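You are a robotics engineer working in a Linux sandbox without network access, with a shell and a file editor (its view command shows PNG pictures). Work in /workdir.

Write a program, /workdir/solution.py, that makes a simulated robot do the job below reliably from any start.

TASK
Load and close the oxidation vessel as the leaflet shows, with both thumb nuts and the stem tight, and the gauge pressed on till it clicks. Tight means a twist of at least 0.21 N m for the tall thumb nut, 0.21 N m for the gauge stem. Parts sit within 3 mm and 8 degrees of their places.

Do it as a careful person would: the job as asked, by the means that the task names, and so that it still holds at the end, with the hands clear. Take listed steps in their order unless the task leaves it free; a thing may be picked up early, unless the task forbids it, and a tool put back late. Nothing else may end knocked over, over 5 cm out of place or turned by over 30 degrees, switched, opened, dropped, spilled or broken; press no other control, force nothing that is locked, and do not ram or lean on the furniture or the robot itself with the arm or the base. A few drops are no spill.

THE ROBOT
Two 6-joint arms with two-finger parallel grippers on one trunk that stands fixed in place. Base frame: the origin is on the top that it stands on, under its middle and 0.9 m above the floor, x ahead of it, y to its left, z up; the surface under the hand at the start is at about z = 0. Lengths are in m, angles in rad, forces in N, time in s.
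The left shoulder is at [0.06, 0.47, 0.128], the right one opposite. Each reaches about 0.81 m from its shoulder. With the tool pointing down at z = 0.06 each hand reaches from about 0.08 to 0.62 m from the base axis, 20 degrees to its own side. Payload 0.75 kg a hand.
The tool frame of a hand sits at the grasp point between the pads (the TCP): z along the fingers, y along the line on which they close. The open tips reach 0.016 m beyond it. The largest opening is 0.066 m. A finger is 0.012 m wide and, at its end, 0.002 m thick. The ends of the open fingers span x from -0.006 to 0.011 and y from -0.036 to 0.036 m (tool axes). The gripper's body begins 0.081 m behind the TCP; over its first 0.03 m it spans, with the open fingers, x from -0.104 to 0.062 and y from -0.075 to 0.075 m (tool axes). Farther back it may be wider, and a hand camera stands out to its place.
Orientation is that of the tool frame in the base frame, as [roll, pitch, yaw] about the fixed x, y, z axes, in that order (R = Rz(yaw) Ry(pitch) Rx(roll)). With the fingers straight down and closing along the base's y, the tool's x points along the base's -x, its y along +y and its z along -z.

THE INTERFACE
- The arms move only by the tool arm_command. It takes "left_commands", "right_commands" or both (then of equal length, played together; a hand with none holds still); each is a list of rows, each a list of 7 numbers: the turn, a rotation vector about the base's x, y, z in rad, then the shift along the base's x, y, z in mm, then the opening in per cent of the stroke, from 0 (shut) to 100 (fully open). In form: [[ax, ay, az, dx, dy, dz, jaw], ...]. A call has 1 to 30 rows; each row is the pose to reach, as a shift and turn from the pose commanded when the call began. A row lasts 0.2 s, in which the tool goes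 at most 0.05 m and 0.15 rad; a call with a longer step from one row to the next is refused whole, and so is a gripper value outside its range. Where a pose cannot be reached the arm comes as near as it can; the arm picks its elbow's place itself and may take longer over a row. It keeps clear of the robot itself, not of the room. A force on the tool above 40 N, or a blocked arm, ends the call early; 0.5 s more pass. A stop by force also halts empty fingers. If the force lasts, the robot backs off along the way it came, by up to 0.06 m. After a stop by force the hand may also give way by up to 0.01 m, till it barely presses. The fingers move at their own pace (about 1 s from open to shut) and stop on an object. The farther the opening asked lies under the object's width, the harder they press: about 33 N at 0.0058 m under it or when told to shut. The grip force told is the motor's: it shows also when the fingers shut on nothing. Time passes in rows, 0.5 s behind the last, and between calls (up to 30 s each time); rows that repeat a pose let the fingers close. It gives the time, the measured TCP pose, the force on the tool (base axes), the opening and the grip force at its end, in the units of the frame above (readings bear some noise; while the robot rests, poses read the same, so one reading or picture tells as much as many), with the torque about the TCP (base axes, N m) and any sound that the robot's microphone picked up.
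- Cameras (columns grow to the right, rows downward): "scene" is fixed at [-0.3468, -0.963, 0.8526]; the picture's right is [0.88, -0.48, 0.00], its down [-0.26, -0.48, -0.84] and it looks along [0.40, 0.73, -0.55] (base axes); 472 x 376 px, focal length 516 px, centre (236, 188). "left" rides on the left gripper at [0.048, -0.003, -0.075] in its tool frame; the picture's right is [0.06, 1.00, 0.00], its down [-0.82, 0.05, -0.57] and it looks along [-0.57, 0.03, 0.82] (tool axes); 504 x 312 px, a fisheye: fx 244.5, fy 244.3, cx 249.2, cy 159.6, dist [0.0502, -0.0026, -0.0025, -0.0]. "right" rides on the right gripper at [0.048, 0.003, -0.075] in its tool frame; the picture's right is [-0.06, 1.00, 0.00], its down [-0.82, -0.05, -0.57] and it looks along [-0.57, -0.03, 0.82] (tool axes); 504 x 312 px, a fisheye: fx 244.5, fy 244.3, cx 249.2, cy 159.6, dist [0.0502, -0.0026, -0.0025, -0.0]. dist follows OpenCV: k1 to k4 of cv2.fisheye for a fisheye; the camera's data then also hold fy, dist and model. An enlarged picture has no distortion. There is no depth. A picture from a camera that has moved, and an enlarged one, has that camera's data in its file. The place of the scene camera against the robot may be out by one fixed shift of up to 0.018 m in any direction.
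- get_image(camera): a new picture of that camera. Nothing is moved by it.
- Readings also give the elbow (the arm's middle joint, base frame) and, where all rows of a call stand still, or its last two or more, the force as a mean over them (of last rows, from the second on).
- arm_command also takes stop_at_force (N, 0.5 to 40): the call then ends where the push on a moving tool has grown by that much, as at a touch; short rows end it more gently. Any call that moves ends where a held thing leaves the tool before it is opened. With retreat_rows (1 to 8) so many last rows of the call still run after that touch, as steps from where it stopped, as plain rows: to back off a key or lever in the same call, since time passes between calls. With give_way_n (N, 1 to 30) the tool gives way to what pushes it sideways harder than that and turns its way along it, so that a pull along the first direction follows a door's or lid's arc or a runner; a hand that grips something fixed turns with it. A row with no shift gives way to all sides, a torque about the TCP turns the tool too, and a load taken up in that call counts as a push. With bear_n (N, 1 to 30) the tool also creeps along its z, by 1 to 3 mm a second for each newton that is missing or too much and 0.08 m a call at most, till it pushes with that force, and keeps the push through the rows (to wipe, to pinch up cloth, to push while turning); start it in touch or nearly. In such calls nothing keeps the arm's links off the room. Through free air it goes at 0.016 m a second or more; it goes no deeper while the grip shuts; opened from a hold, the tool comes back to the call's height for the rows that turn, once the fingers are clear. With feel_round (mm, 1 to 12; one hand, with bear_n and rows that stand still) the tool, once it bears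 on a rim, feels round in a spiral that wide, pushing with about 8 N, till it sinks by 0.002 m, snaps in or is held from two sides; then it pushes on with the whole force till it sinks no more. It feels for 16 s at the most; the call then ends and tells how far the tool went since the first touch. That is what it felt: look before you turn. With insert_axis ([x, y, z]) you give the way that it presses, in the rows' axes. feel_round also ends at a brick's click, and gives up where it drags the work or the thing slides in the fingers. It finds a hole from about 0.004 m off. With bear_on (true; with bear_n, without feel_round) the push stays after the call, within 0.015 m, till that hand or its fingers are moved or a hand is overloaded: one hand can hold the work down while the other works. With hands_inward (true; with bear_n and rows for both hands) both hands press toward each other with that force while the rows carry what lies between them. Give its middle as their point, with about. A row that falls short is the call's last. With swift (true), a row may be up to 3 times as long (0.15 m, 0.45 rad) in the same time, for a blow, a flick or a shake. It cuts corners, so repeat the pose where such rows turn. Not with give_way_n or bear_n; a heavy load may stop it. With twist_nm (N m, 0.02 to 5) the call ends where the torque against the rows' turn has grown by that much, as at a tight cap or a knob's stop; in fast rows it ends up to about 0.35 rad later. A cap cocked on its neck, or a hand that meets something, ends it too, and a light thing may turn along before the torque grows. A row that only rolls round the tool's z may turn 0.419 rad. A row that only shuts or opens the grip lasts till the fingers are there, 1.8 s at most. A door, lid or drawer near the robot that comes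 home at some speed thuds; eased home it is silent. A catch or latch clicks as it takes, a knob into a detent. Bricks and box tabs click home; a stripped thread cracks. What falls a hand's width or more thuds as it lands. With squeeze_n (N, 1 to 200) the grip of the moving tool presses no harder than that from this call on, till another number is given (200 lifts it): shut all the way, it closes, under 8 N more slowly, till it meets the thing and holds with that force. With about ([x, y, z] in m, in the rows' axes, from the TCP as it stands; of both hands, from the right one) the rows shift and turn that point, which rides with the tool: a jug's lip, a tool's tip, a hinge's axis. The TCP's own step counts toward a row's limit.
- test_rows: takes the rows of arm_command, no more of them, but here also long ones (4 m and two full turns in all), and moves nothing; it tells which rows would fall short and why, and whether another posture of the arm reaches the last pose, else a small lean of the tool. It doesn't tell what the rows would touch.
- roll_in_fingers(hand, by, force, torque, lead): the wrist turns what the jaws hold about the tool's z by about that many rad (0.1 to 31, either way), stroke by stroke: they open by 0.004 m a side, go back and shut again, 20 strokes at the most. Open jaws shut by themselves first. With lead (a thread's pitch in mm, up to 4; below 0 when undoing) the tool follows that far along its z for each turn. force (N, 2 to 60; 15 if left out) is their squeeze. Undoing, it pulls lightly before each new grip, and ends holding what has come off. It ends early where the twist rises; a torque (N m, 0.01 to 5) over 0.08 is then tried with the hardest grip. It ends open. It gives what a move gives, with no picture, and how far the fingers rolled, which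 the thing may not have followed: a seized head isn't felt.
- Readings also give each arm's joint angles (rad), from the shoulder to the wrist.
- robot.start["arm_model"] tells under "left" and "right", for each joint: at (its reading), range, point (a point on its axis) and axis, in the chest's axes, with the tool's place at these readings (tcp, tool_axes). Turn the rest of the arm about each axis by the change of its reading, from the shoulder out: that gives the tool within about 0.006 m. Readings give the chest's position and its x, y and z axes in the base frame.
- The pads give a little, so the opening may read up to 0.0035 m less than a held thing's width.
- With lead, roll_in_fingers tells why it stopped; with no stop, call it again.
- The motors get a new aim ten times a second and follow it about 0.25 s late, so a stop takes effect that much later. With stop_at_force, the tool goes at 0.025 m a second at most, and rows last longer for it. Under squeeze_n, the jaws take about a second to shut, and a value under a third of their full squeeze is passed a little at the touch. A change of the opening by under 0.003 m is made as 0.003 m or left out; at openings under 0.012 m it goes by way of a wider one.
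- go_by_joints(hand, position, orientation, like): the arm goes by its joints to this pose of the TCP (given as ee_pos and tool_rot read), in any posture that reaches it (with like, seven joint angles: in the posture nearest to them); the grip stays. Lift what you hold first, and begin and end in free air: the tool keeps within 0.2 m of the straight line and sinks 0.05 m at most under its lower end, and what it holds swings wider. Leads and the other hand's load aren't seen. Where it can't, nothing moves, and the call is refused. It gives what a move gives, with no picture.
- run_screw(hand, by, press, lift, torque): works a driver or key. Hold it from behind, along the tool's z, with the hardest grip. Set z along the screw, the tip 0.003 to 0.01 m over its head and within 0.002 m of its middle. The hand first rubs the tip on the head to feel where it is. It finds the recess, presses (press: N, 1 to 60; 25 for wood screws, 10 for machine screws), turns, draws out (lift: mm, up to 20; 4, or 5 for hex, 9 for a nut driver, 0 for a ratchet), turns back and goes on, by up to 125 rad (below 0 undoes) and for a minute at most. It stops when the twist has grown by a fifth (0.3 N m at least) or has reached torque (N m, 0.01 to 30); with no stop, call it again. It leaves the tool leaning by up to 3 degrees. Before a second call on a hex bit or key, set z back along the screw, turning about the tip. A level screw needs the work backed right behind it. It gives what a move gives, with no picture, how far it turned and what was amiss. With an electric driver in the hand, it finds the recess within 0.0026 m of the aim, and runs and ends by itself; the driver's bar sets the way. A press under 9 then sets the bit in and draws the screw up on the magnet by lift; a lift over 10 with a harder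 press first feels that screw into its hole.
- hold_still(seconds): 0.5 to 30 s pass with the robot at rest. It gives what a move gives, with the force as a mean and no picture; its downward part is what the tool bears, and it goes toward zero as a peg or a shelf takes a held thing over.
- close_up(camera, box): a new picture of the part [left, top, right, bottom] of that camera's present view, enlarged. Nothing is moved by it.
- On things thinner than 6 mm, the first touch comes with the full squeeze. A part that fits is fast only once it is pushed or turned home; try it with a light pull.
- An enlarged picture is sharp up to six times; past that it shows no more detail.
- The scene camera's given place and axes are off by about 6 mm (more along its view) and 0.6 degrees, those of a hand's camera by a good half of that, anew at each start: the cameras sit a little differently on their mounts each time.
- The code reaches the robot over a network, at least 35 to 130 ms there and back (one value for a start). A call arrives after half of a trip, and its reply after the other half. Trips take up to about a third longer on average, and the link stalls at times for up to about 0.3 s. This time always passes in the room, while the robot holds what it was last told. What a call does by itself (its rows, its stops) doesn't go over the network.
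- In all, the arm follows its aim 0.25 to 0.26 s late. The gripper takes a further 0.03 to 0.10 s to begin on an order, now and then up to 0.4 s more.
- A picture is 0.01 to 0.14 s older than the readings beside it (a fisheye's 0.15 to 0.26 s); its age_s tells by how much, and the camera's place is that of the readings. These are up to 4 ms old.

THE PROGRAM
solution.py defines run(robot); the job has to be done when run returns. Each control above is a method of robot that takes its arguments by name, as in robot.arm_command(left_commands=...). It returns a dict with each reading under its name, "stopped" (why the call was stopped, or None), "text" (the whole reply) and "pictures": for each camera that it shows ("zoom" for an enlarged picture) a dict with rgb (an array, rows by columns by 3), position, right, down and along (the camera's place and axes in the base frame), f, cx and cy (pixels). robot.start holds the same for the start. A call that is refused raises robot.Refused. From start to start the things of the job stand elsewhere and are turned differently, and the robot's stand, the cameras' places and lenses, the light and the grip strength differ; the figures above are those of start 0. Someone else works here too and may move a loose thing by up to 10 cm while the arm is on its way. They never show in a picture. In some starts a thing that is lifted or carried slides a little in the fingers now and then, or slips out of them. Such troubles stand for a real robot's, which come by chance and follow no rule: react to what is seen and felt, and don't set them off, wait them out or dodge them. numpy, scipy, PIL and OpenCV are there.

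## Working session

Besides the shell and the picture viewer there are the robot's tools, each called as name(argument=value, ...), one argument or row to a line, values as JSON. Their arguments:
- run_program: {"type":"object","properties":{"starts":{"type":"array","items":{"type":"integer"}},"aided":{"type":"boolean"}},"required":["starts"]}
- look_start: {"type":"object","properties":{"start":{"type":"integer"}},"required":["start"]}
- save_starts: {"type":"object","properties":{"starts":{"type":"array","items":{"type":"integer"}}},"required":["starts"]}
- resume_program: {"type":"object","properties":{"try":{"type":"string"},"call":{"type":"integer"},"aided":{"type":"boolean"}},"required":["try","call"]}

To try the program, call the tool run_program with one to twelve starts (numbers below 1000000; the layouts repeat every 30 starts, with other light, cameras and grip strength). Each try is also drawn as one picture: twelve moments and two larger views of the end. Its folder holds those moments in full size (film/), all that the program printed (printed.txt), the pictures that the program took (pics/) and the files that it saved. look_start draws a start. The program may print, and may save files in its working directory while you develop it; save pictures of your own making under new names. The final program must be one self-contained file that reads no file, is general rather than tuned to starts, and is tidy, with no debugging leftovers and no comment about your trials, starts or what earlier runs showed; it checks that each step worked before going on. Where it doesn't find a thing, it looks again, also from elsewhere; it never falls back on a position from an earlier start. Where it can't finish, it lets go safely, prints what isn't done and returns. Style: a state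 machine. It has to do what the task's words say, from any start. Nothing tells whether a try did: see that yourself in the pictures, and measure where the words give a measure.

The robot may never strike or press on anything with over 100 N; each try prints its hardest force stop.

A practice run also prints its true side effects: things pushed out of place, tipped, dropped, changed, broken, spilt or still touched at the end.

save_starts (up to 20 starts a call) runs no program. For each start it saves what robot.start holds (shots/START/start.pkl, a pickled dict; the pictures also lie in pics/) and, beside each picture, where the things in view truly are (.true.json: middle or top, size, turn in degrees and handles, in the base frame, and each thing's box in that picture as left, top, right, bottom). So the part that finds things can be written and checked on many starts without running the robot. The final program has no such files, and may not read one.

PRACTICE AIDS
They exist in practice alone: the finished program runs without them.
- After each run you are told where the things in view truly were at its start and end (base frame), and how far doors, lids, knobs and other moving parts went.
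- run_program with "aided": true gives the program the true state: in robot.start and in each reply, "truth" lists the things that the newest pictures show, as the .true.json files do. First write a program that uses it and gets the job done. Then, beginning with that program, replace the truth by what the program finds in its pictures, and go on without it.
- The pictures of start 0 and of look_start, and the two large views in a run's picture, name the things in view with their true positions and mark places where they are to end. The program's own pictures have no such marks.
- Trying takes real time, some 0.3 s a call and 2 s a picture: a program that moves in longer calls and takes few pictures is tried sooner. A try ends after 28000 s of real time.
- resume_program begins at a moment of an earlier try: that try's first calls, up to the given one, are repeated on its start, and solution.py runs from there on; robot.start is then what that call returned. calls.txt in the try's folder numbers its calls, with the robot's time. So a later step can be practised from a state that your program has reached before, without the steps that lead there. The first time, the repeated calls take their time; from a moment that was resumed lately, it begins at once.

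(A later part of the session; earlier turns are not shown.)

```bash
cd /workdir; cat src/30_arm.py src/40_room.py
```

```text
# --------------------------------------------------------------------- arm

TOOL = np.array([[0.0, 0, 1], [0, 1, 0], [-1, 0, 0]])
LOWEST = np.array([-2.9, 0.22, 0.3, -1.9, 0.3, -2.88])
HIGHEST = np.array([2.9, 2.6, 2.75, 1.9, 2.13, 2.88])
PLAY = np.array([6, 11, 6, 3.5, 3.5, 8]) * 0.001
TIP = np.array([0, 0, 15.5]) * MM


class Linkage:
    """Kinematics: heading, shoulder, elbow, forearm roll, wrist pitch, wrist roll."""

    def __init__(self, model, chest):
        points = np.array(model["point"])
        self.shoulder = points[1] + chest
        self.upper = np.linalg.norm(points[3] - points[1])
        self.fore = np.linalg.norm(points[5] - points[3])
        self.hand = np.linalg.norm(model["tcp"] - points[5])

    def elbow(self, q):
        return self.shoulder + self.upper * turn(q[0] * UP) @ [np.cos(q[1]), 0, np.sin(q[1])]

    def pose(self, q):
        R = turn(q[0] * UP) @ turn([0, q[2] - q[1], 0])
        wrist = self.elbow(q) + self.fore * R[:, 0]
        R = R @ turn([q[3], 0, 0]) @ turn([0, q[4], 0]) @ turn([q[5], 0, 0]) @ TOOL
        return Pose(wrist + self.hand * R[:, 2], R)

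    def joints(self, pose):
        w = pose.p - self.hand * pose.axis - self.shoulder
        a, b = self.upper, self.fore
        bend = np.arccos(np.clip((w @ w - a * a - b * b) / (2 * a * b), -1, 1))
        heading = np.arctan2(w[1], w[0])
        lift = np.arctan2(w[2], np.hypot(w[0], w[1])) + np.arctan2(b * np.sin(bend), a + b * np.cos(bend))
        M = (turn(heading * UP) @ turn([0, bend - lift, 0])).T @ pose.R @ TOOL.T
        return np.array([heading, lift, bend, np.arctan2(M[1, 0], -M[2, 0]),
                         np.arccos(np.clip(M[0, 0], -1, 1)), np.arctan2(M[0, 1], M[0, 2])])


def finger_points(opening, levels):
    """Corners of both fingers' cross-sections at the given z of the tool frame."""
    back = (15.5 * MM - np.array(levels) * MM)[:, None]
    section = np.array([[8.6, 0], [3.8, 0], [-1.1, 0], [-1.1, 2.1], [3.8, 2.1], [8.6, 2.1]]) * MM
    growth = np.array([[0.2, 0.1], [0, 0.1], [-0.36, 0.1], [-0.3, 0.42], [0, 0.42], [0.2, 0.42]])
    x, y = (section + back[..., None] * growth).reshape(-1, 2).T
    z = np.repeat(np.array(levels) * MM, len(section))
    return [np.c_[x, side * (y + opening / 2), z] for side in (1, -1)]


def box_points(xs, ys, zs):
    sides = [np.linspace(a, b, 2 + int((b - a) / 22)) * MM for a, b in (xs, ys, zs)]
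    return np.array(list(itertools.product(*sides)))


HAND_BODY = np.vstack([box_points((-21, 21), (-75, 75), (-100, -80)), box_points((-30, 28), (-75, 75), (-112, -106)),
                       box_points((40, 64), (-14, 14), (-95, -68)), box_points((-104, -40), (-26, 26), (-150, -98)),
                       box_points((-35, 35), (-35, 35), (-230, -120))])


def told_camera(picture):
    axes = np.array([picture["right"], picture["down"], picture["along"]]).T
    return Pose(picture["position"], Rotation.from_matrix(axes).as_matrix())


class Trouble(Exception):
    """A step cannot go on as planned."""


class Arm:
    """One arm with its gripper and camera. All poses are true ones, as far as calibrated."""

    def __init__(self, robot, side):
        self.robot, self.side, self.sign = robot, side, 1 if side == "left" else -1
        self.links = Linkage(robot.start["arm_model"][side], robot.start["chest position"])
        self.read(robot.start)
        self.lens = {key: robot.start["pictures"][side][key] for key in ("f", "cx", "cy", "dist")}
        self.mount = self.told_mount = Pose(np.array([47.9, -2.85 * self.sign, -74.3]) * MM, Rotation.from_euler(
            "xyz", [-0.6125, 0.0007, np.pi / 2 - 0.06 * self.sign]).as_matrix())
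        self.errors = np.zeros(9)
        self.aim, self.slack = self.q, np.zeros(6)
        self.jaw = 100.0

    def read(self, reply):
        self.reply = reply
        turned = Rotation.from_euler("xyz", reply[self.side + "_tool_rot"]).as_matrix()
        self.q = self.links.joints(Pose(reply[self.side + "_ee_pos"], turned))
        self.opening = reply[self.side + "_grip_width"]
        return reply

    @property
    def pose(self):
        return self.links.pose(self.q + self.errors[:6])

    @property
    def aimed(self):
        """Where the tool would be if nothing held it back."""
        return self.links.pose(self.aim + self.errors[:6])

    def camera(self, q, errors):
        """The camera's pose, given the errors of the joint readings and of its mount's angles."""
        return self.links.pose(q + errors[:6]) @ self.mount.moved(0, errors[6:])

    def joints(self, pose):
        return self.links.joints(pose) - self.errors[:6]

    def reaches(self, pose, spare=0.0):
        q = self.joints(pose)
        return bool(np.all((q > LOWEST + spare) & (q < HIGHEST - spare)))

    def nearest(self, pose):
        """The pose itself, or one next to it that the joints allow. Where it is too far, the hand leans."""
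        hinge = unit(np.cross(pose.p - self.links.shoulder, UP))
        for lean in np.arange(0, 0.9, 0.03):
            q = self.joints(pose.moved(0, lean * hinge))
            if q[2] > LOWEST[2] and q[4] < HIGHEST[4]:
                break
        return self.links.pose(np.clip(q, LOWEST - 0.04, HIGHEST + 0.04) + self.errors[:6])

    def path(self, start, goal, step, spin, straight=True):
        """Poses from start to goal, along a straight line or as if the joints moved evenly."""
        a, b = self.links.joints(start), self.links.joints(goal)
        marks = [self.links.pose(q) for q in np.linspace(a, b, 5)]
        count = 1 + int(4 * max(max(np.linalg.norm(y.p - x.p) / step, np.linalg.norm(turn_vector(y.R @ x.R.T)) / spin)
                                for x, y in zip(marks, marks[1:])))
        shares = np.arange(1, count + 1) / count
        poses = [self.links.pose(a + (b - a) * t) for t in shares]
        if not straight:
            return poses
        spun = turn_vector(goal.R @ start.R.T)
        steady = np.linalg.norm(spun) < 0.2 and abs(b[5] - a[5]) < 3
        return [Pose(start.p + (goal.p - start.p) * t, turn(spun * t) @ start.R if steady else pose.R)
                for t, pose in zip(shares, poses)]

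    def order(self, q):
        """What the motors must be told for the joints to rest at q, against weight and friction."""
        forearm = np.cos(q[2] - q[1])
        return q + PLAY * self.slack + [0, 0.024 * np.cos(q[1]) + 0.006 * forearm, -0.01 * forearm, 0, 0, 0]

    def send(self, orders, **options):
        """Sends joint orders as rows, the first being the one in force; False if the robot stopped early."""
        here, *poses = map(self.links.pose, orders)
        rows = [[*turn_vector(pose.R @ here.R.T).tolist(), *((pose.p - here.p) / MM).tolist(), self.jaw]
                for pose in poses]
        self.read(self.robot.arm_command(**{self.side + "_commands": rows}, **options))
        if self.reply["stopped"]:
            self.aim = self.q
        return not self.reply["stopped"]

    def follow(self, poses, trust=1.0, rest=0, **options):
        """Runs through the poses; False if the robot stopped early.

        trust is the share of the final miss that later moves make up for: none where the tool may touch.
        """
        orders = [self.order(self.aim)]
        for q in map(self.joints, poses):
            self.slack, self.aim = np.clip(self.slack + (q - self.aim) / 0.003, -1, 1), q
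            a, b = self.links.pose(orders[-1]), self.links.pose(self.order(q))
            parts = 1 + int(max(np.linalg.norm(b.p - a.p) / 0.047, np.linalg.norm(turn_vector(b.R @ a.R.T)) / 0.138))
            orders += list(np.linspace(orders[-1], self.order(q), parts + 1)[1:])
        orders += orders[-1:] * rest
        if not all(self.send(orders[first:first + 31], **options) for first in range(0, len(orders) - 1, 30)):
            return False
        self.aim = self.aim + trust * (self.q - self.aim)
        return True

    def move(self, goal, speed=0.15, **options):
        return self.follow(self.path(self.aimed, goal, 0.2 * speed, 0.125), **options)

    def lead_in(self, goal):
        """The last poses before a goal. Coming the same way each time, the joints stick the same way."""
        back = 0.012 * UP + 0.007 * unit(np.cross(UP, goal.p - self.links.shoulder))
        return [goal.moved(back * share) for share in (1, 1, 0.93, 0.8, 0.62, 0.42, 0.23, 0.08, 0)]

    def approach(self, goal, within, tries=4, point=(0, 0, 0)):
        """Backs off a little and comes down on the goal, till a point of the tool is right over its place."""
        poses = self.lead_in(goal)
        for k in range(tries):
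            self.follow(self.path(self.aimed, poses[0], 0.01, 0.1)[:-1] + poses, 1 / (1 + k), rest=1)
            miss = goal.at(point) - self.pose.at(point)
            log("   approach", miss * 1000)
            if np.linalg.norm(miss * [1, 1, 0.12]) < within * (1 + 0.15 * k):
                break

    def push(self, shift, speed=0.04, rest=1, **options):
        """Moves on from where the tool aims, expecting a touch."""
        return self.move(self.aimed.moved(shift), speed, trust=0, rest=rest, **options)

    def back_off(self, distance, way=None):
        """Draws the hand back along its fingers, or along the given way."""
        tool = self.pose
        self.aim = self.q
        self.move(self.nearest(tool.moved(distance * (-tool.axis if way is None else way))), 0.08, rest=1)

    def spin(self, angle, **options):
        """Rolls the wrist; gives how far it has turned."""
        start, axis = self.q[5], self.links.pose(self.order(self.aim)).axis
        rows = [[*(axis * part).tolist(), 0, 0, 0, self.jaw] for part in np.linspace(0, angle, 2 + int(abs(angle) / 0.4))]
        self.read(self.robot.arm_command(**{self.side + "_commands": rows[1:] + rows[-1:]}, **options))
        self.aim, self.slack[5] = np.r_[self.aim[:5], self.q[5]], np.sign(angle)
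        return self.q[5] - start

    def bear(self, force, rows, **options):
        """Presses straight down with a force; gives the sounds that were heard."""
        self.send([self.aim] * (1 + rows), bear_n=force, insert_axis=[0, 0, -1], **options)
        self.aim = self.q
        return self.reply["text"]

    def twist(self, angle, torque):
        """Turns what is between the fingers, stroke by stroke; True once the torque is reached."""
        self.read(self.robot.roll_in_fingers(hand=self.side, by=angle, lead=PITCH / MM, torque=torque))
        self.aim, self.jaw = self.q, min(100.0, self.opening / (0.66 * MM))
        return "torque asked for" in (self.reply["stopped"] or "")

    def open_to(self, width, **options):
        self.jaw = float(np.clip((width + 0.7 * MM) / (0.68 * MM), 0, 100)) if width > 0 else 0.0
        self.send([self.aim] * 2, **options)

    def snap(self, box):
        """An enlarged picture, with the joint readings and the opening that go with it."""
        picture = self.robot.close_up(camera=self.side, box=[int(edge) for edge in box])["pictures"]["zoom"]
        self.q = self.links.joints(told_camera(picture) @ self.told_mount.inverse())
        return picture, self.q, self.opening

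    def view(self, shot):
        picture, q, opening = shot
        tool = self.links.pose(q + self.errors[:6])
        fingers = [tool.at(points) for points in finger_points(opening - 1 * MM, (16, -45))]
        return View(picture, self.camera(q, self.errors), fingers)

    def box_round(self, points, margin):
        """The square of the camera's picture that holds the points."""
        v = self.camera(self.q, self.errors).local(points)
        aside = np.hypot(v[:, 0], v[:, 1]) + 1e-9
        angle = np.arctan2(aside, v[:, 2])
        bent = self.lens["f"] * angle * (1 + self.lens["dist"][0] * angle ** 2)
        pixels = np.clip([self.lens["cx"], self.lens["cy"]] + v[:, :2] * (bent / aside)[:, None], 0, [504, 312])
        half = np.clip(np.ptp(pixels, axis=0).max() / 2 + self.lens["f"] * margin / np.linalg.norm(v, axis=1).min(),
                       42, 130)
        x, y = np.clip((pixels.min(0) + pixels.max(0)) / 2, half, np.array([504, 312]) - half)
        return x - half, y - half, x + half, y + half

    def look(self, points, margin=0.008):
        return self.view(self.snap(self.box_round(points, margin)))

    def find_camera(self, shots):
        """Sets the camera's place on the hand by the outline of the finger tips, which all shots share."""
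        picture, _, opening = shots[0]
        picture = dict(picture, rgb=np.percentile([shot[0]["rgb"] for shot in shots], 75, axis=0))
        corners = np.array([[8.6, 0, 15.5], [-1.1, 0, 15.5], [-12.4, 3.05, -15.8], [8.6, 2.06, 15.5], [15, 15.3, -15.8]])
        corners = corners * MM + [0, opening / 2, 0]
        points, along = [], []
        for side in ([1, 1, 1], [1, -1, 1]):
            for a, b, count, first, last in ((0, 1, 8, 0.15, 0.85), (1, 2, 14, 0.06, 0.7), (3, 4, 14, 0.06, 0.45)):
                way = corners[b] - corners[a]
                points += [(corners[a] + way * t) * side for t in np.linspace(first, last, count)]
                along += [way * side] * count
        points, along, view, shift = np.array(points), np.array(along), View(picture, self.mount), np.zeros(3)
        for reach in (40, 25, 12, 6, 3, 3):
            pixels = view.pixel(points - shift)
            way = unit(view.pixel(points - shift + 0.01 * along) - pixels)
            normal = np.c_[way[:, 1], -way[:, 0]]
            inside = np.repeat(pixels.reshape(2, -1, 2).mean(1), len(pixels) // 2, 0)
            normal *= np.sign(((pixels - inside) * normal).sum(1))[:, None]
            offset, clear = nearest_edges(view, pixels, normal, np.zeros(len(pixels)), np.ones(len(pixels)), reach)
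            found = pixels + normal * offset[:, None]
            best = least_squares(lambda s: ((view.pixel(points - s * MM) - found) * normal).sum(1) * clear,
                                 shift / MM, loss="cauchy", f_scale=reach / 4)
            shift = best.x * MM
        if np.mean((abs(best.fun) < 1.5) & (clear > 0.5)) < 0.6:
            raise Trouble("the %s camera does not show the finger tips" % self.side)
        self.mount = self.mount.moved(shift)
# -------------------------------------------------------------------- room

TRUNK = Shape(body(PLAIN, 0, 0, 55, 0, 55, 100, 0, 100),
              *[body(PLAIN, 0, z, 32, z, 32, z + 60, 0, z + 60, at=(30 - 0.3 * z, 0)) for z in range(100, 600, 60)])
ARM_BASE = Shape(body(PLAIN, 0, 0, 102, 0, 102, 10, 72, 10, 72, 80, 55, 80, 55, 165, 0, 165))
BOARD_TOP = 0.008
TALLEST_PART = 0.084
TALLEST = 0.275
SIGHT = 0.36


class Thing:
    """A shape and where it is believed to be."""

    def __init__(self, name, shape, pose=None, seated=False):
        self.name, self.shape, self.pose, self.seated = name, shape, pose, seated

    @property
    def middle(self):
        return self.pose.at(self.shape.middle)

    @property
    def skin(self):
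        return self.pose.at(self.shape.skin())


class Board(Thing):
    """A flat board. Its shape is what stands on it: posts given as place, radius and height."""

    def __init__(self, name, length, width, *posts):
        super().__init__(name, Shape(*[body(CLEAR, 0, 0, r, 0, r, z, 0, z, at=(x, 0)) for x, r, z in posts]))
        self.half = np.array([length, width, 0]) * MM / 2

    def outside(self, points):
        return (abs(self.pose.local(points)) - self.half)[:, :2].max(1)


class Room:
    """What the arms must keep clear of, and the search for poses and ways that do."""

    def __init__(self, arms):
        self.boards = [Board("rib board", 190, 76, (-60, 7, 14), (10, 7, 14), (60, 7, 14)),
                       Board("peg board", 220, 60, (-90, 3.5, 21), (-38, 3.5, 21), (12, 7, 14), (72, 12.5, 21))]
        self.things = [Thing("trunk", TRUNK, Pose()), *self.boards]
        self.things += [Thing("arm base", ARM_BASE, Pose(arm.links.shoulder * [1, 1, 0])) for arm in arms]
        self.leaflet = None

    def beside_boards(self, points):
        return np.min([np.ones(len(points))] + [board.outside(points) for board in self.boards if board.pose], 0)

    def floor(self, points):
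        """The height of the table or the board under each point."""
        return BOARD_TOP * (self.beside_boards(points) < 0.002)

    def distance(self, points, ignore=()):
        """How far each point is from all that stands on the table."""
        if self.leaflet is None:
            return points[:, 2] - TALLEST
        ahead, aside, _ = self.leaflet.local(points).T
        gap = np.max([ahead - 0.008, abs(aside) - 0.225, points[:, 2] - TALLEST], 0)
        for thing in self.things:
            if thing.pose and thing not in ignore:
                near = np.linalg.norm(points - thing.middle, axis=1) < thing.shape.size + 0.08
                if near.any():
                    gap[near] = np.minimum(gap[near], thing.shape.distance(thing.pose.local(points[near])))
        return gap

    def clearance(self, arm, pose, opening, load=None, ignore=(), floor=None):
        """The narrowest gap round the arm. Its larger parts are given more room, its fingers may go low."""
        forearm = np.linspace(arm.links.elbow(arm.links.joints(pose)), pose.p - arm.links.hand * pose.axis, 8)
        fine = np.vstack(finger_points(opening, (15.5, 9, 2, -6, -16, -28, -42, -60)) + ([] if load is None else [load]))
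        spare = np.r_[np.zeros(len(fine)), np.full(len(HAND_BODY), 0.006), np.full(len(forearm), 0.05)]
        points = np.vstack([pose.at(np.vstack([fine, HAND_BODY])), forearm])
        height = points[:, 2] - (self.floor(points) if floor is None else floor)
        height[:len(fine)] = 3 * height[:len(fine)] + 0.006
        return (np.minimum(self.distance(points, ignore), height) - spare).min()

    def way(self, arm, start, goal, load=None, ignore=(), margin=0.015):
        """The legs of a clear way from start to goal. Away from both it leads over any part, wherever that may be."""
        ends = [(end.p, self.clearance(arm, end, arm.opening, load, ignore) - 0.002) for end in (start, goal)]

        def clear(pose):
            away = min(np.linalg.norm((pose.p - end)[:2]) for end, _ in ends) > 0.05
            return (self.clearance(arm, pose, arm.opening, load, ignore, TALLEST_PART if away else None)
                    > min(margin, *[gap + 0.15 * np.linalg.norm(pose.p - end) for end, gap in ends]))

        ways = [[(start, goal, straight)] for straight in (True, False)]
        for height, pull in itertools.product(np.arange(0.08, 0.44, 0.035), (0, 0.04, 0.1)):
            a, b = (arm.nearest(end.moved(max(height - end.p[2], 0) * UP
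                                          + pull * unit((arm.links.shoulder - end.p) * [1, 1, 0])))
                    for end in (start, goal))
            ways.append([(start, a, True), (a, b, False), (b, goal, True)])
        for legs in ways:
            poses = [pose for a, b, straight in legs for pose in arm.path(a, b, 0.02, 0.25, straight)]
            if all(arm.reaches(pose, -0.07) for pose in poses) and all(map(clear, poses)):
                return [(a, b, straight) for a, b, straight in legs
                        if len(legs) == 1 or not straight or np.linalg.norm(b.p - a.p) > 1e-4]
        raise Trouble("there is no clear way for the %s arm" % arm.side)

    def go(self, arm, goal, load=None, ignore=(), speed=0.2, exact=False):
        last = arm.lead_in(goal) if exact else [goal]
        poses = [pose for a, b, straight in self.way(arm, arm.aimed, last[0], load, ignore)
                 for pose in arm.path(a, b, 0.2 * speed, 0.13, straight)]
        if not arm.follow(poses + last[1:], rest=1):
            raise Trouble("the %s arm was stopped: %s" % (arm.side, arm.reply["stopped"]))

    def outlooks(self, arm, point, distance):
        """Free poses from which the camera sees the point, each with the slant of that view."""
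        sight = np.array([-np.sin(SIGHT), 0, np.cos(SIGHT)])
        for yaw, tilt, roll in itertools.product(np.arange(12) * np.pi / 6, (-0.6, -0.3, 0, 0.2, 0.4, 0.6, 0.85),
                                                 (0, -0.35, 0.35)):
            R = hand_turn(yaw, tilt, roll)
            pose = Pose(point - R @ (arm.mount.p + distance * sight), R)
            if arm.reaches(pose, 0.08) and self.clearance(arm, pose, 0.066, floor=TALLEST_PART) > 0.02:
                yield pose, np.arccos(-(R @ sight)[2])

    def look_down(self, arm, point, distances):
        """Takes the camera to where it sees the point from above."""
        choices = [(slant + 0.1 * abs(arm.joints(pose) - arm.q).max() + 0.2 * k, pose)
                   for k, distance in enumerate(distances) for pose, slant in self.outlooks(arm, point, distance)]
        if not choices:
            raise Trouble("the %s camera cannot get over [%.2f, %.2f]" % (arm.side, *point[:2]))
        self.go(arm, min(choices, key=lambda choice: choice[0])[1])

    def park(self, arm):
        self.go(arm, Pose(arm.links.shoulder * [1, 1, 0] + [0.24, 0, 0.33], hand_turn(0, -0.2)))
```

```bash
cd /workdir; cat src/45_parts.py src/50_survey.py src/55_find.py src/60_scene.py
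```

```text
# ------------------------------------------------------------------- parts

PITCH = 1.25 * MM


def resting(shape, lean, level, headings, span=2 * np.pi):
    """Poses of a shape that leans so far, with its middle so many millimetres over the origin."""
    return [Pose(level * MM * UP - R @ shape.middle, R)
            for R in (turn(span * k / headings * UP) @ turn([0, lean, 0]) for k in range(headings))]


class Kind:
    """A kind of part, and how it is found, held and seated. Lengths are given in millimetres.

    sure: the least score at which a search counts it as found.
    grips: a width to span, its height on the part, and how far behind the finger tips it is held.
    The first grip is the one to seat it with. ends: a grip along its axis, for when it lies in a tight place.
    squeeze: in newtons. room: how much wider the fingers open.
    wall: a ring is held by its wall, so far from its middle.
    seat: the height of its bottom on its base. entry: the height at which it first meets it.
    drop: it is let go so far above its seat. thread: it is screwed down by so much.
    ribs: the places along its board where it may lie.
    lying: its lean and the height of its middle when it lies on its side.
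    """

    def __init__(self, shape, sure, grips, squeeze, seat, entry,
                 ends=(), room=16, wall=0, drop=0, thread=0, ribs=(), lying=None):
        self.shape, self.sure, self.grips, self.ends, self.squeeze = shape, sure, grips, ends, squeeze
        self.ribs = np.array(ribs) * MM
        self.seat, self.entry, self.room, self.wall, self.drop, self.thread = (
            np.array([seat, entry, room, wall, drop, thread]) * MM)
        self.standing = resting(shape, 0, shape.middle[2] / MM + 16 * bool(ribs), 8 if shape is HEAD else 1, np.pi)
        self.lying = resting(shape, *lying, 14) if lying else []


# The most distinct come first: what has been found is left out of the search for the rest.
KINDS = {
    "coil": Kind(COIL, 0.42, [(37.6, 71, 4)], 6, seat=3, entry=84, drop=15, lying=(np.pi / 2, 19)),
    "ring": Kind(RING, 0.42, [(5.7, 2, 1.5)], 12, seat=-13, entry=9, room=12, wall=26.6, drop=22, ribs=[-60]),
    "cover": Kind(COVER, 0.42, [(15, 14, 3)], 12, seat=80.8, entry=84),
    "gauge": Kind(GAUGE, 0.38, [(52, 29, 6)], 200, seat=50, entry=61, lying=(0.72, 15)),
    "head": Kind(HEAD, 0.3, [(56, 26, 10)], 200, seat=92, entry=110),
    "nut": Kind(NUT, 0.3, [(27.8, 34, 4)], 200, seat=102, entry=110, thread=7.2,
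                ends=[(40, 20, 3)], lying=(1.47, 14)),
    "stem": Kind(STEM, 0.3, [(27.6, 10, 4), (18.5, 54, 4)], 200, seat=42, entry=50, thread=6,
                 ends=[(16, 8, -7)], lying=(1.66, 12)),
    "washer": Kind(WASHER, 0.45, [(20, 1, 3.5)], 8, seat=100, entry=110, drop=3.5, ribs=[10, 60]),
    "gasket": Kind(GASKET, 0.27, [(24, 1, 3.5)], 8, seat=40, entry=50, drop=3.5, ribs=[12]),
    "spring": Kind(SPRING, 0.3, [(22.4, 8, 4)], 6, seat=9, entry=17, lying=(np.pi / 2, 11)),
    "liner": Kind(LINER, 0.22, [(46, 78, 6)], 12, seat=20, entry=88, lying=(np.pi / 2, 23)),
}


class Hold(Pose):
    """The tool's pose in a part's frame. What is to be screwed is held on the wrist's axis."""

    def __init__(self, kind, grip, yaw, tilt):
        self.grip, self.tilt = grip, tilt
        self.width, level, deep = np.array(grip) * MM
        self.centre, self.opening = level * UP, min(self.width + kind.room, 0.066)
        R = hand_turn(yaw, 0, tilt) if grip in kind.ends else hand_turn(yaw, tilt)
        pad = 0.5 * MM if kind.thread and not tilt else 3.5 * MM
        super().__init__(self.centre - R @ [pad, kind.wall, 15.5 * MM - deep], R)


class Part(Thing):
    """A loose part. It goes on its base, so many millimetres along the line of the studs."""

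    def __init__(self, name, base, aside=0):
        super().__init__(name, KINDS[name].shape)
        self.kind, self.base, self.aside = KINDS[name], base, aside * MM
        self.last_seen = None
        self.rib_heading = None
        self.in_hand = None
        self.turns_left = self.kind.thread / PITCH
        self.twists_left = 1 if self.kind.thread else 0
        self.failures = 0

    def seat(self, base=None, height=0.0):
        """Its place on its base, which may be given another pose than the believed one."""
        base = base or (self.base.pose if self.base.seated else self.base.seat())
        return base @ Pose([self.aside, 0, self.kind.seat + height])
# ------------------------------------------------------------------ survey

WIDE = (130, 0, 370, 240)


def calibrate(sightings, arms, vessel):
    """Sets the arms' errors so that all sightings agree on one upright vessel; gives its pose."""
    top = [0, 0, 0.07]
    doubt = np.tile([0.03, 0.02, 0.02, 0.05, 0.05, 0.05, 0.006, 0.006, 0.006], len(arms))

    def misses(x):
        place, errors = upright([x[0], x[1], 0], x[2]), dict(zip(arms, x[3:].reshape(-1, 9)))
        out = [x[3:] / doubt]
        for arm, q, seen, blur in sightings:
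            pose = arm.camera(q, errors[arm]) @ seen
            out += [(pose.at(top) - place.at(top)) / (blur * MM), turn_vector(pose.R @ place.R.T) / (blur * 0.008)]
        return np.concatenate(out)

    x = least_squares(misses, np.r_[vessel.p[:2], vessel.yaw, np.ravel([arm.errors for arm in arms])],
                      loss="soft_l1", x_scale=0.01).x
    for arm, errors in zip(arms, x[3:].reshape(-1, 9)):
        arm.errors = errors
    return upright([x[0], x[1], 0], x[2])
# ----------------------------------------------------------------- finding

LEAFLET_LEAN = 0.52
LEAFLET_ROWS = np.array([8, 96, 184, 272]) * MM
LEAFLET_COLUMNS = [(-202, 8, 272), (-121, 8, 272), (-40, 8, 272), (40, 96, 272), (81, 8, 96), (121, 96, 272), (202, 8, 272)]


def support(views, points, along, dark_left=0):
    """How clearly the views show an edge through each point; bare table counts against it."""
    total = np.zeros(points.shape[:-1], np.float32)
    for view in views:
        pixels = view.pixel(points)
        seen = view.sees(pixels)
        x, y = unit(view.pixel((points + MM * along)[seen]) - pixels[seen]).T
        column, row = (pixels[seen] / 3).astype(int).T + BORDER
        maps = view.edge_maps(3)[row, column]
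        total[seen] += (maps[:, 0] * (y * y - x * x) - maps[:, 1] * 2 * x * y - 0.08
                        + 2 * dark_left * (maps[:, 5] * x - maps[:, 4] * y))
    return total


def find_leaflet(views, vessel):
    """The leaflet's pose: x out of its face, y along its foot. Its printed grid shows where it is."""
    def face(x, yaw):
        return Pose([x, vessel.p[1], 0], turn((np.pi + yaw) * UP) @ turn([0, -LEAFLET_LEAN, 0]))

    faces = [face(x, yaw) for x in vessel.p[0] + np.arange(0.1, 0.4, 0.004) for yaw in np.arange(-0.5, 0.5, 0.02)]
    rows = np.array(list(itertools.product([0], np.arange(-0.4, 0.3, 0.025), LEAFLET_ROWS[:3]))) * [1, -1, 1]
    scores = support(views, np.array([pose.at(rows) for pose in faces]), np.array([pose.R[None, :, 1] for pose in faces]))
    grid = [([0, y, z], [0, 1, 0]) for y in np.arange(-0.2, 0.21, 0.02) for z in LEAFLET_ROWS]
    grid += [([0, y * MM, z * MM], [0, 0, 1]) for y, low, high in LEAFLET_COLUMNS for z in range(low + 5, high, 10)]
    points, along = np.array(grid).transpose(1, 0, 2)
    poses = [faces[k] @ Pose([0, y, 0]) for k in np.argsort(-np.maximum(scores, 0).sum(1))[:25]
             for y in np.arange(-0.3, 0.4, 0.004)]
    scores = support(views, np.array([pose.at(points) for pose in poses]), np.array([along @ pose.R.T for pose in poses]))
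    log("leaflet", scores.sum(1).max())
    return poses[scores.sum(1).argmax()]


def find_board(views, board, part):
    """The pose of the dark board on one of whose ribs the part lies, or None."""
    corners = board.half * [[1, 1, 0], [-1, 1, 0], [-1, -1, 0], [1, -1, 0], [1, 1, 0]]
    sides = [(a + (b - a) * t, unit(b - a)) for a, b in zip(corners, corners[1:])
             for t in np.arange(0.005, np.linalg.norm(b - a), 0.01) / np.linalg.norm(b - a)]
    points, along = np.array(sides).transpose(1, 0, 2)
    poses = [upright([*part.middle[:2], 0], yaw) @ Pose([-rib, 0, 0])
             for rib in part.kind.ribs for yaw in np.arange(0, 2 * np.pi, 0.04)]
    shifts = np.array(list(itertools.product((-0.005, 0, 0.005), (-0.005, 0, 0.005), [BOARD_TOP])))[:, None, None]
    points, along = np.array([pose.at(points) for pose in poses]), np.array([along @ pose.R.T for pose in poses])
    scores = sum(support([view], points + shifts, along, 1).sum(2).max(0) for view in views
                 if view.sees(view.pixel(part.middle + 0.03 * np.vstack([np.eye(3), -np.eye(3)]))).any())
    log("board", board.name, np.max(scores))
    return poses[np.argmax(scores)] if np.max(scores) > 15 else None


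def search(view, shape, rests, keep=3):
    """The likeliest poses of a shape, in any of its resting ones, wherever the view shows more than bare table."""
    busy = np.linalg.norm(view.edge_maps(2)[BORDER:-BORDER, BORDER:-BORDER, :2], axis=2) > 0.3
    if np.isin(shape.faces[:, -1], WARM).mean() > 0.35:
        busy &= view.paint[::2, ::2, 1] > 0.15
    starts = []
    for row, column in np.argwhere(busy.reshape(6, 42, 6, 42).sum((1, 3)) > 12):
        place = np.array([column, row]) * 84.0 + 42
        for rest in rests if view.ray(place)[2] < -0.4 else ():
            middle = rest.at(shape.middle)
            seen = Outline(view, shape, rest.moved(view.on_level(place, middle[2]) - middle), (), 6.0, margin=44)
            if len(seen.pixels) >= 10:
                shift, score = seen.best_shift(view, 44)
                starts.append((score, rest.moved(view.on_level(place + shift, middle[2]) - middle)))
    chosen = []
    for score, pose in sorted(starts, key=lambda start: -start[0]):
        if len(chosen) < keep and all(np.linalg.norm(pose.at(shape.middle) - other.at(shape.middle)) > 0.02
                                      for other in chosen):
            chosen.append(pose)
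    return chosen


def true_heading(shape, poses):
    """The heading at which a two-eared shape best matches the views, given where each one shows it."""
    yaws = np.arange(0, np.pi, 0.05)
    scores = [sum(Outline(view, shape, pose @ upright([0, 0, 0], yaw - pose.yaw), (), 6.0).best_shift(view, 3)[1]
                  for view, pose in poses.items()) for yaw in yaws]
    return yaws[np.argmax(scores)]


def judge(views, shape, pose, others):
    """How surely the views show the shape near this pose, where they put it, and where each one does."""
    doubt = spread((0.009, 0.009, 0.005), (0.12, 0.12, 0.3) if pose.lean > 0.3 else (0.02, 0.02, 0.2))
    shares, scores, poses = [], [], {}
    for view in views:
        share = view.sees(view.pixel(pose.at(shape.skin()))).mean()
        if share > 0.6:
            found = fit(view, shape, [pose], doubt, others, tries=1)
            if found.count > 0.5 * len(Outline(view, shape, found.pose).pixels):
                shares.append(share ** 3)
                scores.append(found.quality * likeness(view, shape, found.pose, others))
                poses[view] = found.pose
    if not shares:
        return 0.0, pose, poses
    weights = np.multiply(shares, np.power(scores, 3)) + 1e-9
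    best = list(poses.values())[weights.argmax()]
    middle = np.average([one.at(shape.middle) for one in poses.values()], 0, weights)
    return np.dot(shares, scores) / (sum(shares) + 0.2), best.moved(middle - best.at(shape.middle)), poses
# ------------------------------------------------------------------- scene

ROUND = np.vstack([np.eye(3), -np.eye(3)])


class Scene(Room):
    """The room with the vessel and its parts, and the looks that keep track of them."""

    def __init__(self, arms):
        super().__init__(arms)
        self.arms = arms
        self.vessel = Thing("vessel", VESSEL, seated=True)
        self.sightings = []
        self.seen = None
        liner, head = Part("liner", self.vessel), Part("head", self.vessel)
        cover, stem = Part("cover", liner), Part("stem", head)
        self.parts = [liner, Part("coil", liner), cover, Part("spring", cover), Part("ring", cover), head,
                      *[Part(name, self.vessel, x) for name in ("washer", "nut") for x in (STUD, -STUD)],
                      Part("gasket", head), stem, Part("gauge", stem)]
        self.things += [self.vessel] + self.parts

    def stack(self, without=None):
        """The vessel and all that is seated on it, as one shape."""
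        shape = VESSEL
        for part in self.parts:
            if part.seated and part is not without and part.name != "coil":
                shape = shape.plus(part.shape, self.vessel.pose.inverse() @ part.pose)
        return shape

    def sight_vessel(self, arm, shot, blur):
        """Adds a picture of the vessel to the calibration; False if it does not show it well."""
        view, known = arm.view(shot), sum(sighting[0] is arm for sighting in self.sightings)
        found = fit(view, VESSEL, [self.vessel.pose], spread(0.03 / (1 + known) ** 0.6, 0.06), tries=8)
        if found.quality < 0.48 or found.count < 200:
            return False
        self.sightings.append((arm, shot[1], view.camera.inverse() @ found.pose, blur))
        self.vessel.pose = calibrate(self.sightings, self.arms, self.vessel.pose)
        return True

    def find_vessel(self, shots):
        rests, fits = resting(VESSEL, 0, VESSEL.middle[2] / MM, 6, np.pi), []
        for arm, shot in shots:
            view = arm.view(shot)
            for pose in search(view, VESSEL, rests, keep=1):
                found = fit(view, VESSEL, [pose], spread(0.02, (0.06, 0.06, 0.2)), tries=2)
                if found.count > 100 and np.linalg.norm(found.pose.p[:2]) > 0.12:
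                    fits.append((found.quality * min(found.count, 300), found.pose, view, arm, shot))
        fits.sort(key=lambda entry: -entry[0])
        for _, pose, _, arm, shot in fits:
            if not self.sightings:
                same = {view: other for _, other, view, _, _ in fits if np.linalg.norm(other.p - pose.p) < 0.09}
                self.vessel.pose = pose @ upright([0, 0, 0], true_heading(VESSEL, same) - pose.yaw)
            if np.linalg.norm(pose.p - self.vessel.pose.p) < 0.09:
                self.sight_vessel(arm, shot, 2.5)
        if not self.sightings:
            raise Trouble("the vessel is not to be seen")

    def locate(self, parts, shots, fallen=False):
        """Looks for the parts in the shots and sets the poses of those that it finds."""
        views, stack = [arm.view(shot) for arm, shot in shots], [(self.stack(), self.vessel.pose)]
        for view in views:
            view.hide(self.leaflet.at(list(itertools.product([0], (-0.215, 0.215), (0, 0.31)))))
            for part in self.parts:
                if part.pose and not part.seated:
                    view.hide(part.skin)
        for name, kind in KINDS.items():
            wanted = [part for part in parts if part.name == name]
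            rests = kind.standing + kind.lying * bool(fallen or kind.thread)
            for part, (score, pose, each) in zip(wanted, self.candidates(views, kind, rests, stack) if wanted else ()):
                if name == "head":
                    pose = upright(pose.p, true_heading(HEAD, each))
                part.pose = part.last_seen = pose
                log("located", name, round(score, 2), part.middle, np.degrees(pose.lean).round())
                if len(kind.ribs):
                    self.find_ribs([arm.view(shot) for arm, shot in shots], part)
                for view in views:
                    view.hide(each.get(view, pose).at(kind.shape.skin()))

    def candidates(self, views, kind, rests, others):
        """The places where the views surely show a part of this kind, the surest first."""
        shape, tried = kind.shape, []
        for view in views:
            for pose in search(view, shape, rests):
                middle = pose.at(shape.middle)
                known = any(np.linalg.norm(middle - other.at(shape.middle)) < 0.012
                            and (score > 0.5 or np.linalg.norm(other.R - pose.R) < 0.3) for score, other, _ in tried)
                if (not known and abs(middle[1] - self.vessel.pose.p[1]) < 0.52 and likeness(view, shape, pose) > 0.1
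                        and self.distance(middle[None], self.boards)[0] > 0):
                    found = judge(views, shape, pose, others)
                    tried.append(judge(views, shape, found[1], others) if found[0] > 0.6 * kind.sure else found)
        sure = []
        for found in sorted(tried, key=lambda found: -found[0]):
            if found[0] > kind.sure and all(np.linalg.norm((found[1].at(shape.middle) - other[1].at(shape.middle))[:2])
                                            > 1.9 * shape.radius for other in sure):
                sure.append(found)
        log("  candidates", [round(found[0], 2) for found in sorted(tried, key=lambda found: -found[0])[:6]])
        return sure

    def find_ribs(self, views, part):
        """Finds the board that a flat part lies on, and so the way its rib runs."""
        board = self.boards[part.name == "gasket"]
        pose = find_board(views, board, part)
        part.rib_heading = pose and pose.yaw + np.pi / 2
        board.pose = pose or board.pose

    def hiding(self, part):
        """The things near a part that may hide some of it."""
        return [(thing.shape, thing.pose) for thing in [self.vessel] + self.parts if thing is not part and thing.pose
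                and np.linalg.norm(thing.middle - part.middle) < thing.shape.size + part.shape.size + 0.03]

    def sight(self, arm, part, doubt):
        """Fits a resting part again; gives its pose as seen from where the hand is."""
        if part.seated:
            self.inspect(arm, part, min(doubt, 4 * MM))
            return self.seen @ self.vessel.pose.inverse() @ part.pose
        view, others = arm.look(part.skin, 0.006 + 2.5 * doubt), self.hiding(part)
        lean = 0.012 if part.pose.lean < 0.1 else 0.03 + 5 * doubt
        found = fit(view, part.shape, [part.pose],
                    spread((doubt, doubt, 1.5 * MM + 0.25 * doubt), (lean, lean, 0.02 + 10 * doubt)), others)
        if found.quality < 0.24:
            part.pose = None
            raise Trouble("the %s is not where it was" % part.name)
        part.pose = part.last_seen = found.pose
        return found.pose

    def sight_held(self, arm, part, view, doubt, others=()):
        """Fits the held part; it may have slid and swivelled between the pads."""
        tool = arm.pose
        held, grip = tool @ part.in_hand, tool.at([3.5 * MM, 0, 12 * MM])
        guesses = [held.moved(0, swivel * tool.R[:, 1], grip) for swivel in ((0, -0.2, 0.2) if doubt > 2.5 * MM else (0,))]
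        found = fit(view, part.shape, guesses, spread((doubt, 0.5 * MM, doubt), (0.015, 30 * doubt, 0.03), tool.R), others)
        if found.quality < 0.22:
            if doubt > 5 * MM:
                raise Trouble("the %s is not seen in the hand" % part.name)
            return self.sight_held(arm, part, view, 6 * MM, others)
        part.in_hand = tool.inverse() @ found.pose

    def sight_both(self, arm, part, doubt):
        """Fits the held part and the vessel in one picture; gives the pose of the part's base as seen from here."""
        held, stack = arm.pose @ part.in_hand, self.stack()
        entry = part.seat(height=part.kind.entry - part.kind.seat)
        view = arm.look(np.vstack([held.at(part.shape.skin()), entry.at(0.035 * ROUND)]))
        self.sight_held(arm, part, view, 0.6 * doubt, [(stack, self.seen)])
        found = fit(view, stack, [self.seen], spread((doubt, doubt, min(doubt, 2.5 * MM)), 0.01),
                    [(part.shape, arm.pose @ part.in_hand)])
        if found.quality < 0.22:
            raise Trouble("the vessel is not seen under the %s" % part.name)
        self.seen = found.pose
        return self.seen @ self.vessel.pose.inverse() @ part.base.pose

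    def inspect(self, arm, part, doubt=3 * MM):
        """Fits the vessel, and a part that should be on its seat; the part's pose is given against that seat."""
        stack, place = self.stack(part), self.vessel.pose.inverse() @ part.seat()
        view = arm.look((self.seen @ place).at(np.vstack([part.shape.skin(), 0.035 * ROUND])))
        self.seen = fit(view, stack, [self.seen], spread(doubt, 0.01), [(part.shape, self.seen @ place)]).pose
        found = fit(view, part.shape, [self.seen @ place], spread((2 * MM, 2 * MM, 5 * MM), (0.06, 0.06, 0.03)),
                    [(stack, self.seen)], tries=6)
        found.pose = (self.seen @ place).inverse() @ found.pose
        log("inspect", part.name, found.quality, found.pose.p * 1000, np.degrees(found.pose.lean))
        return found
```

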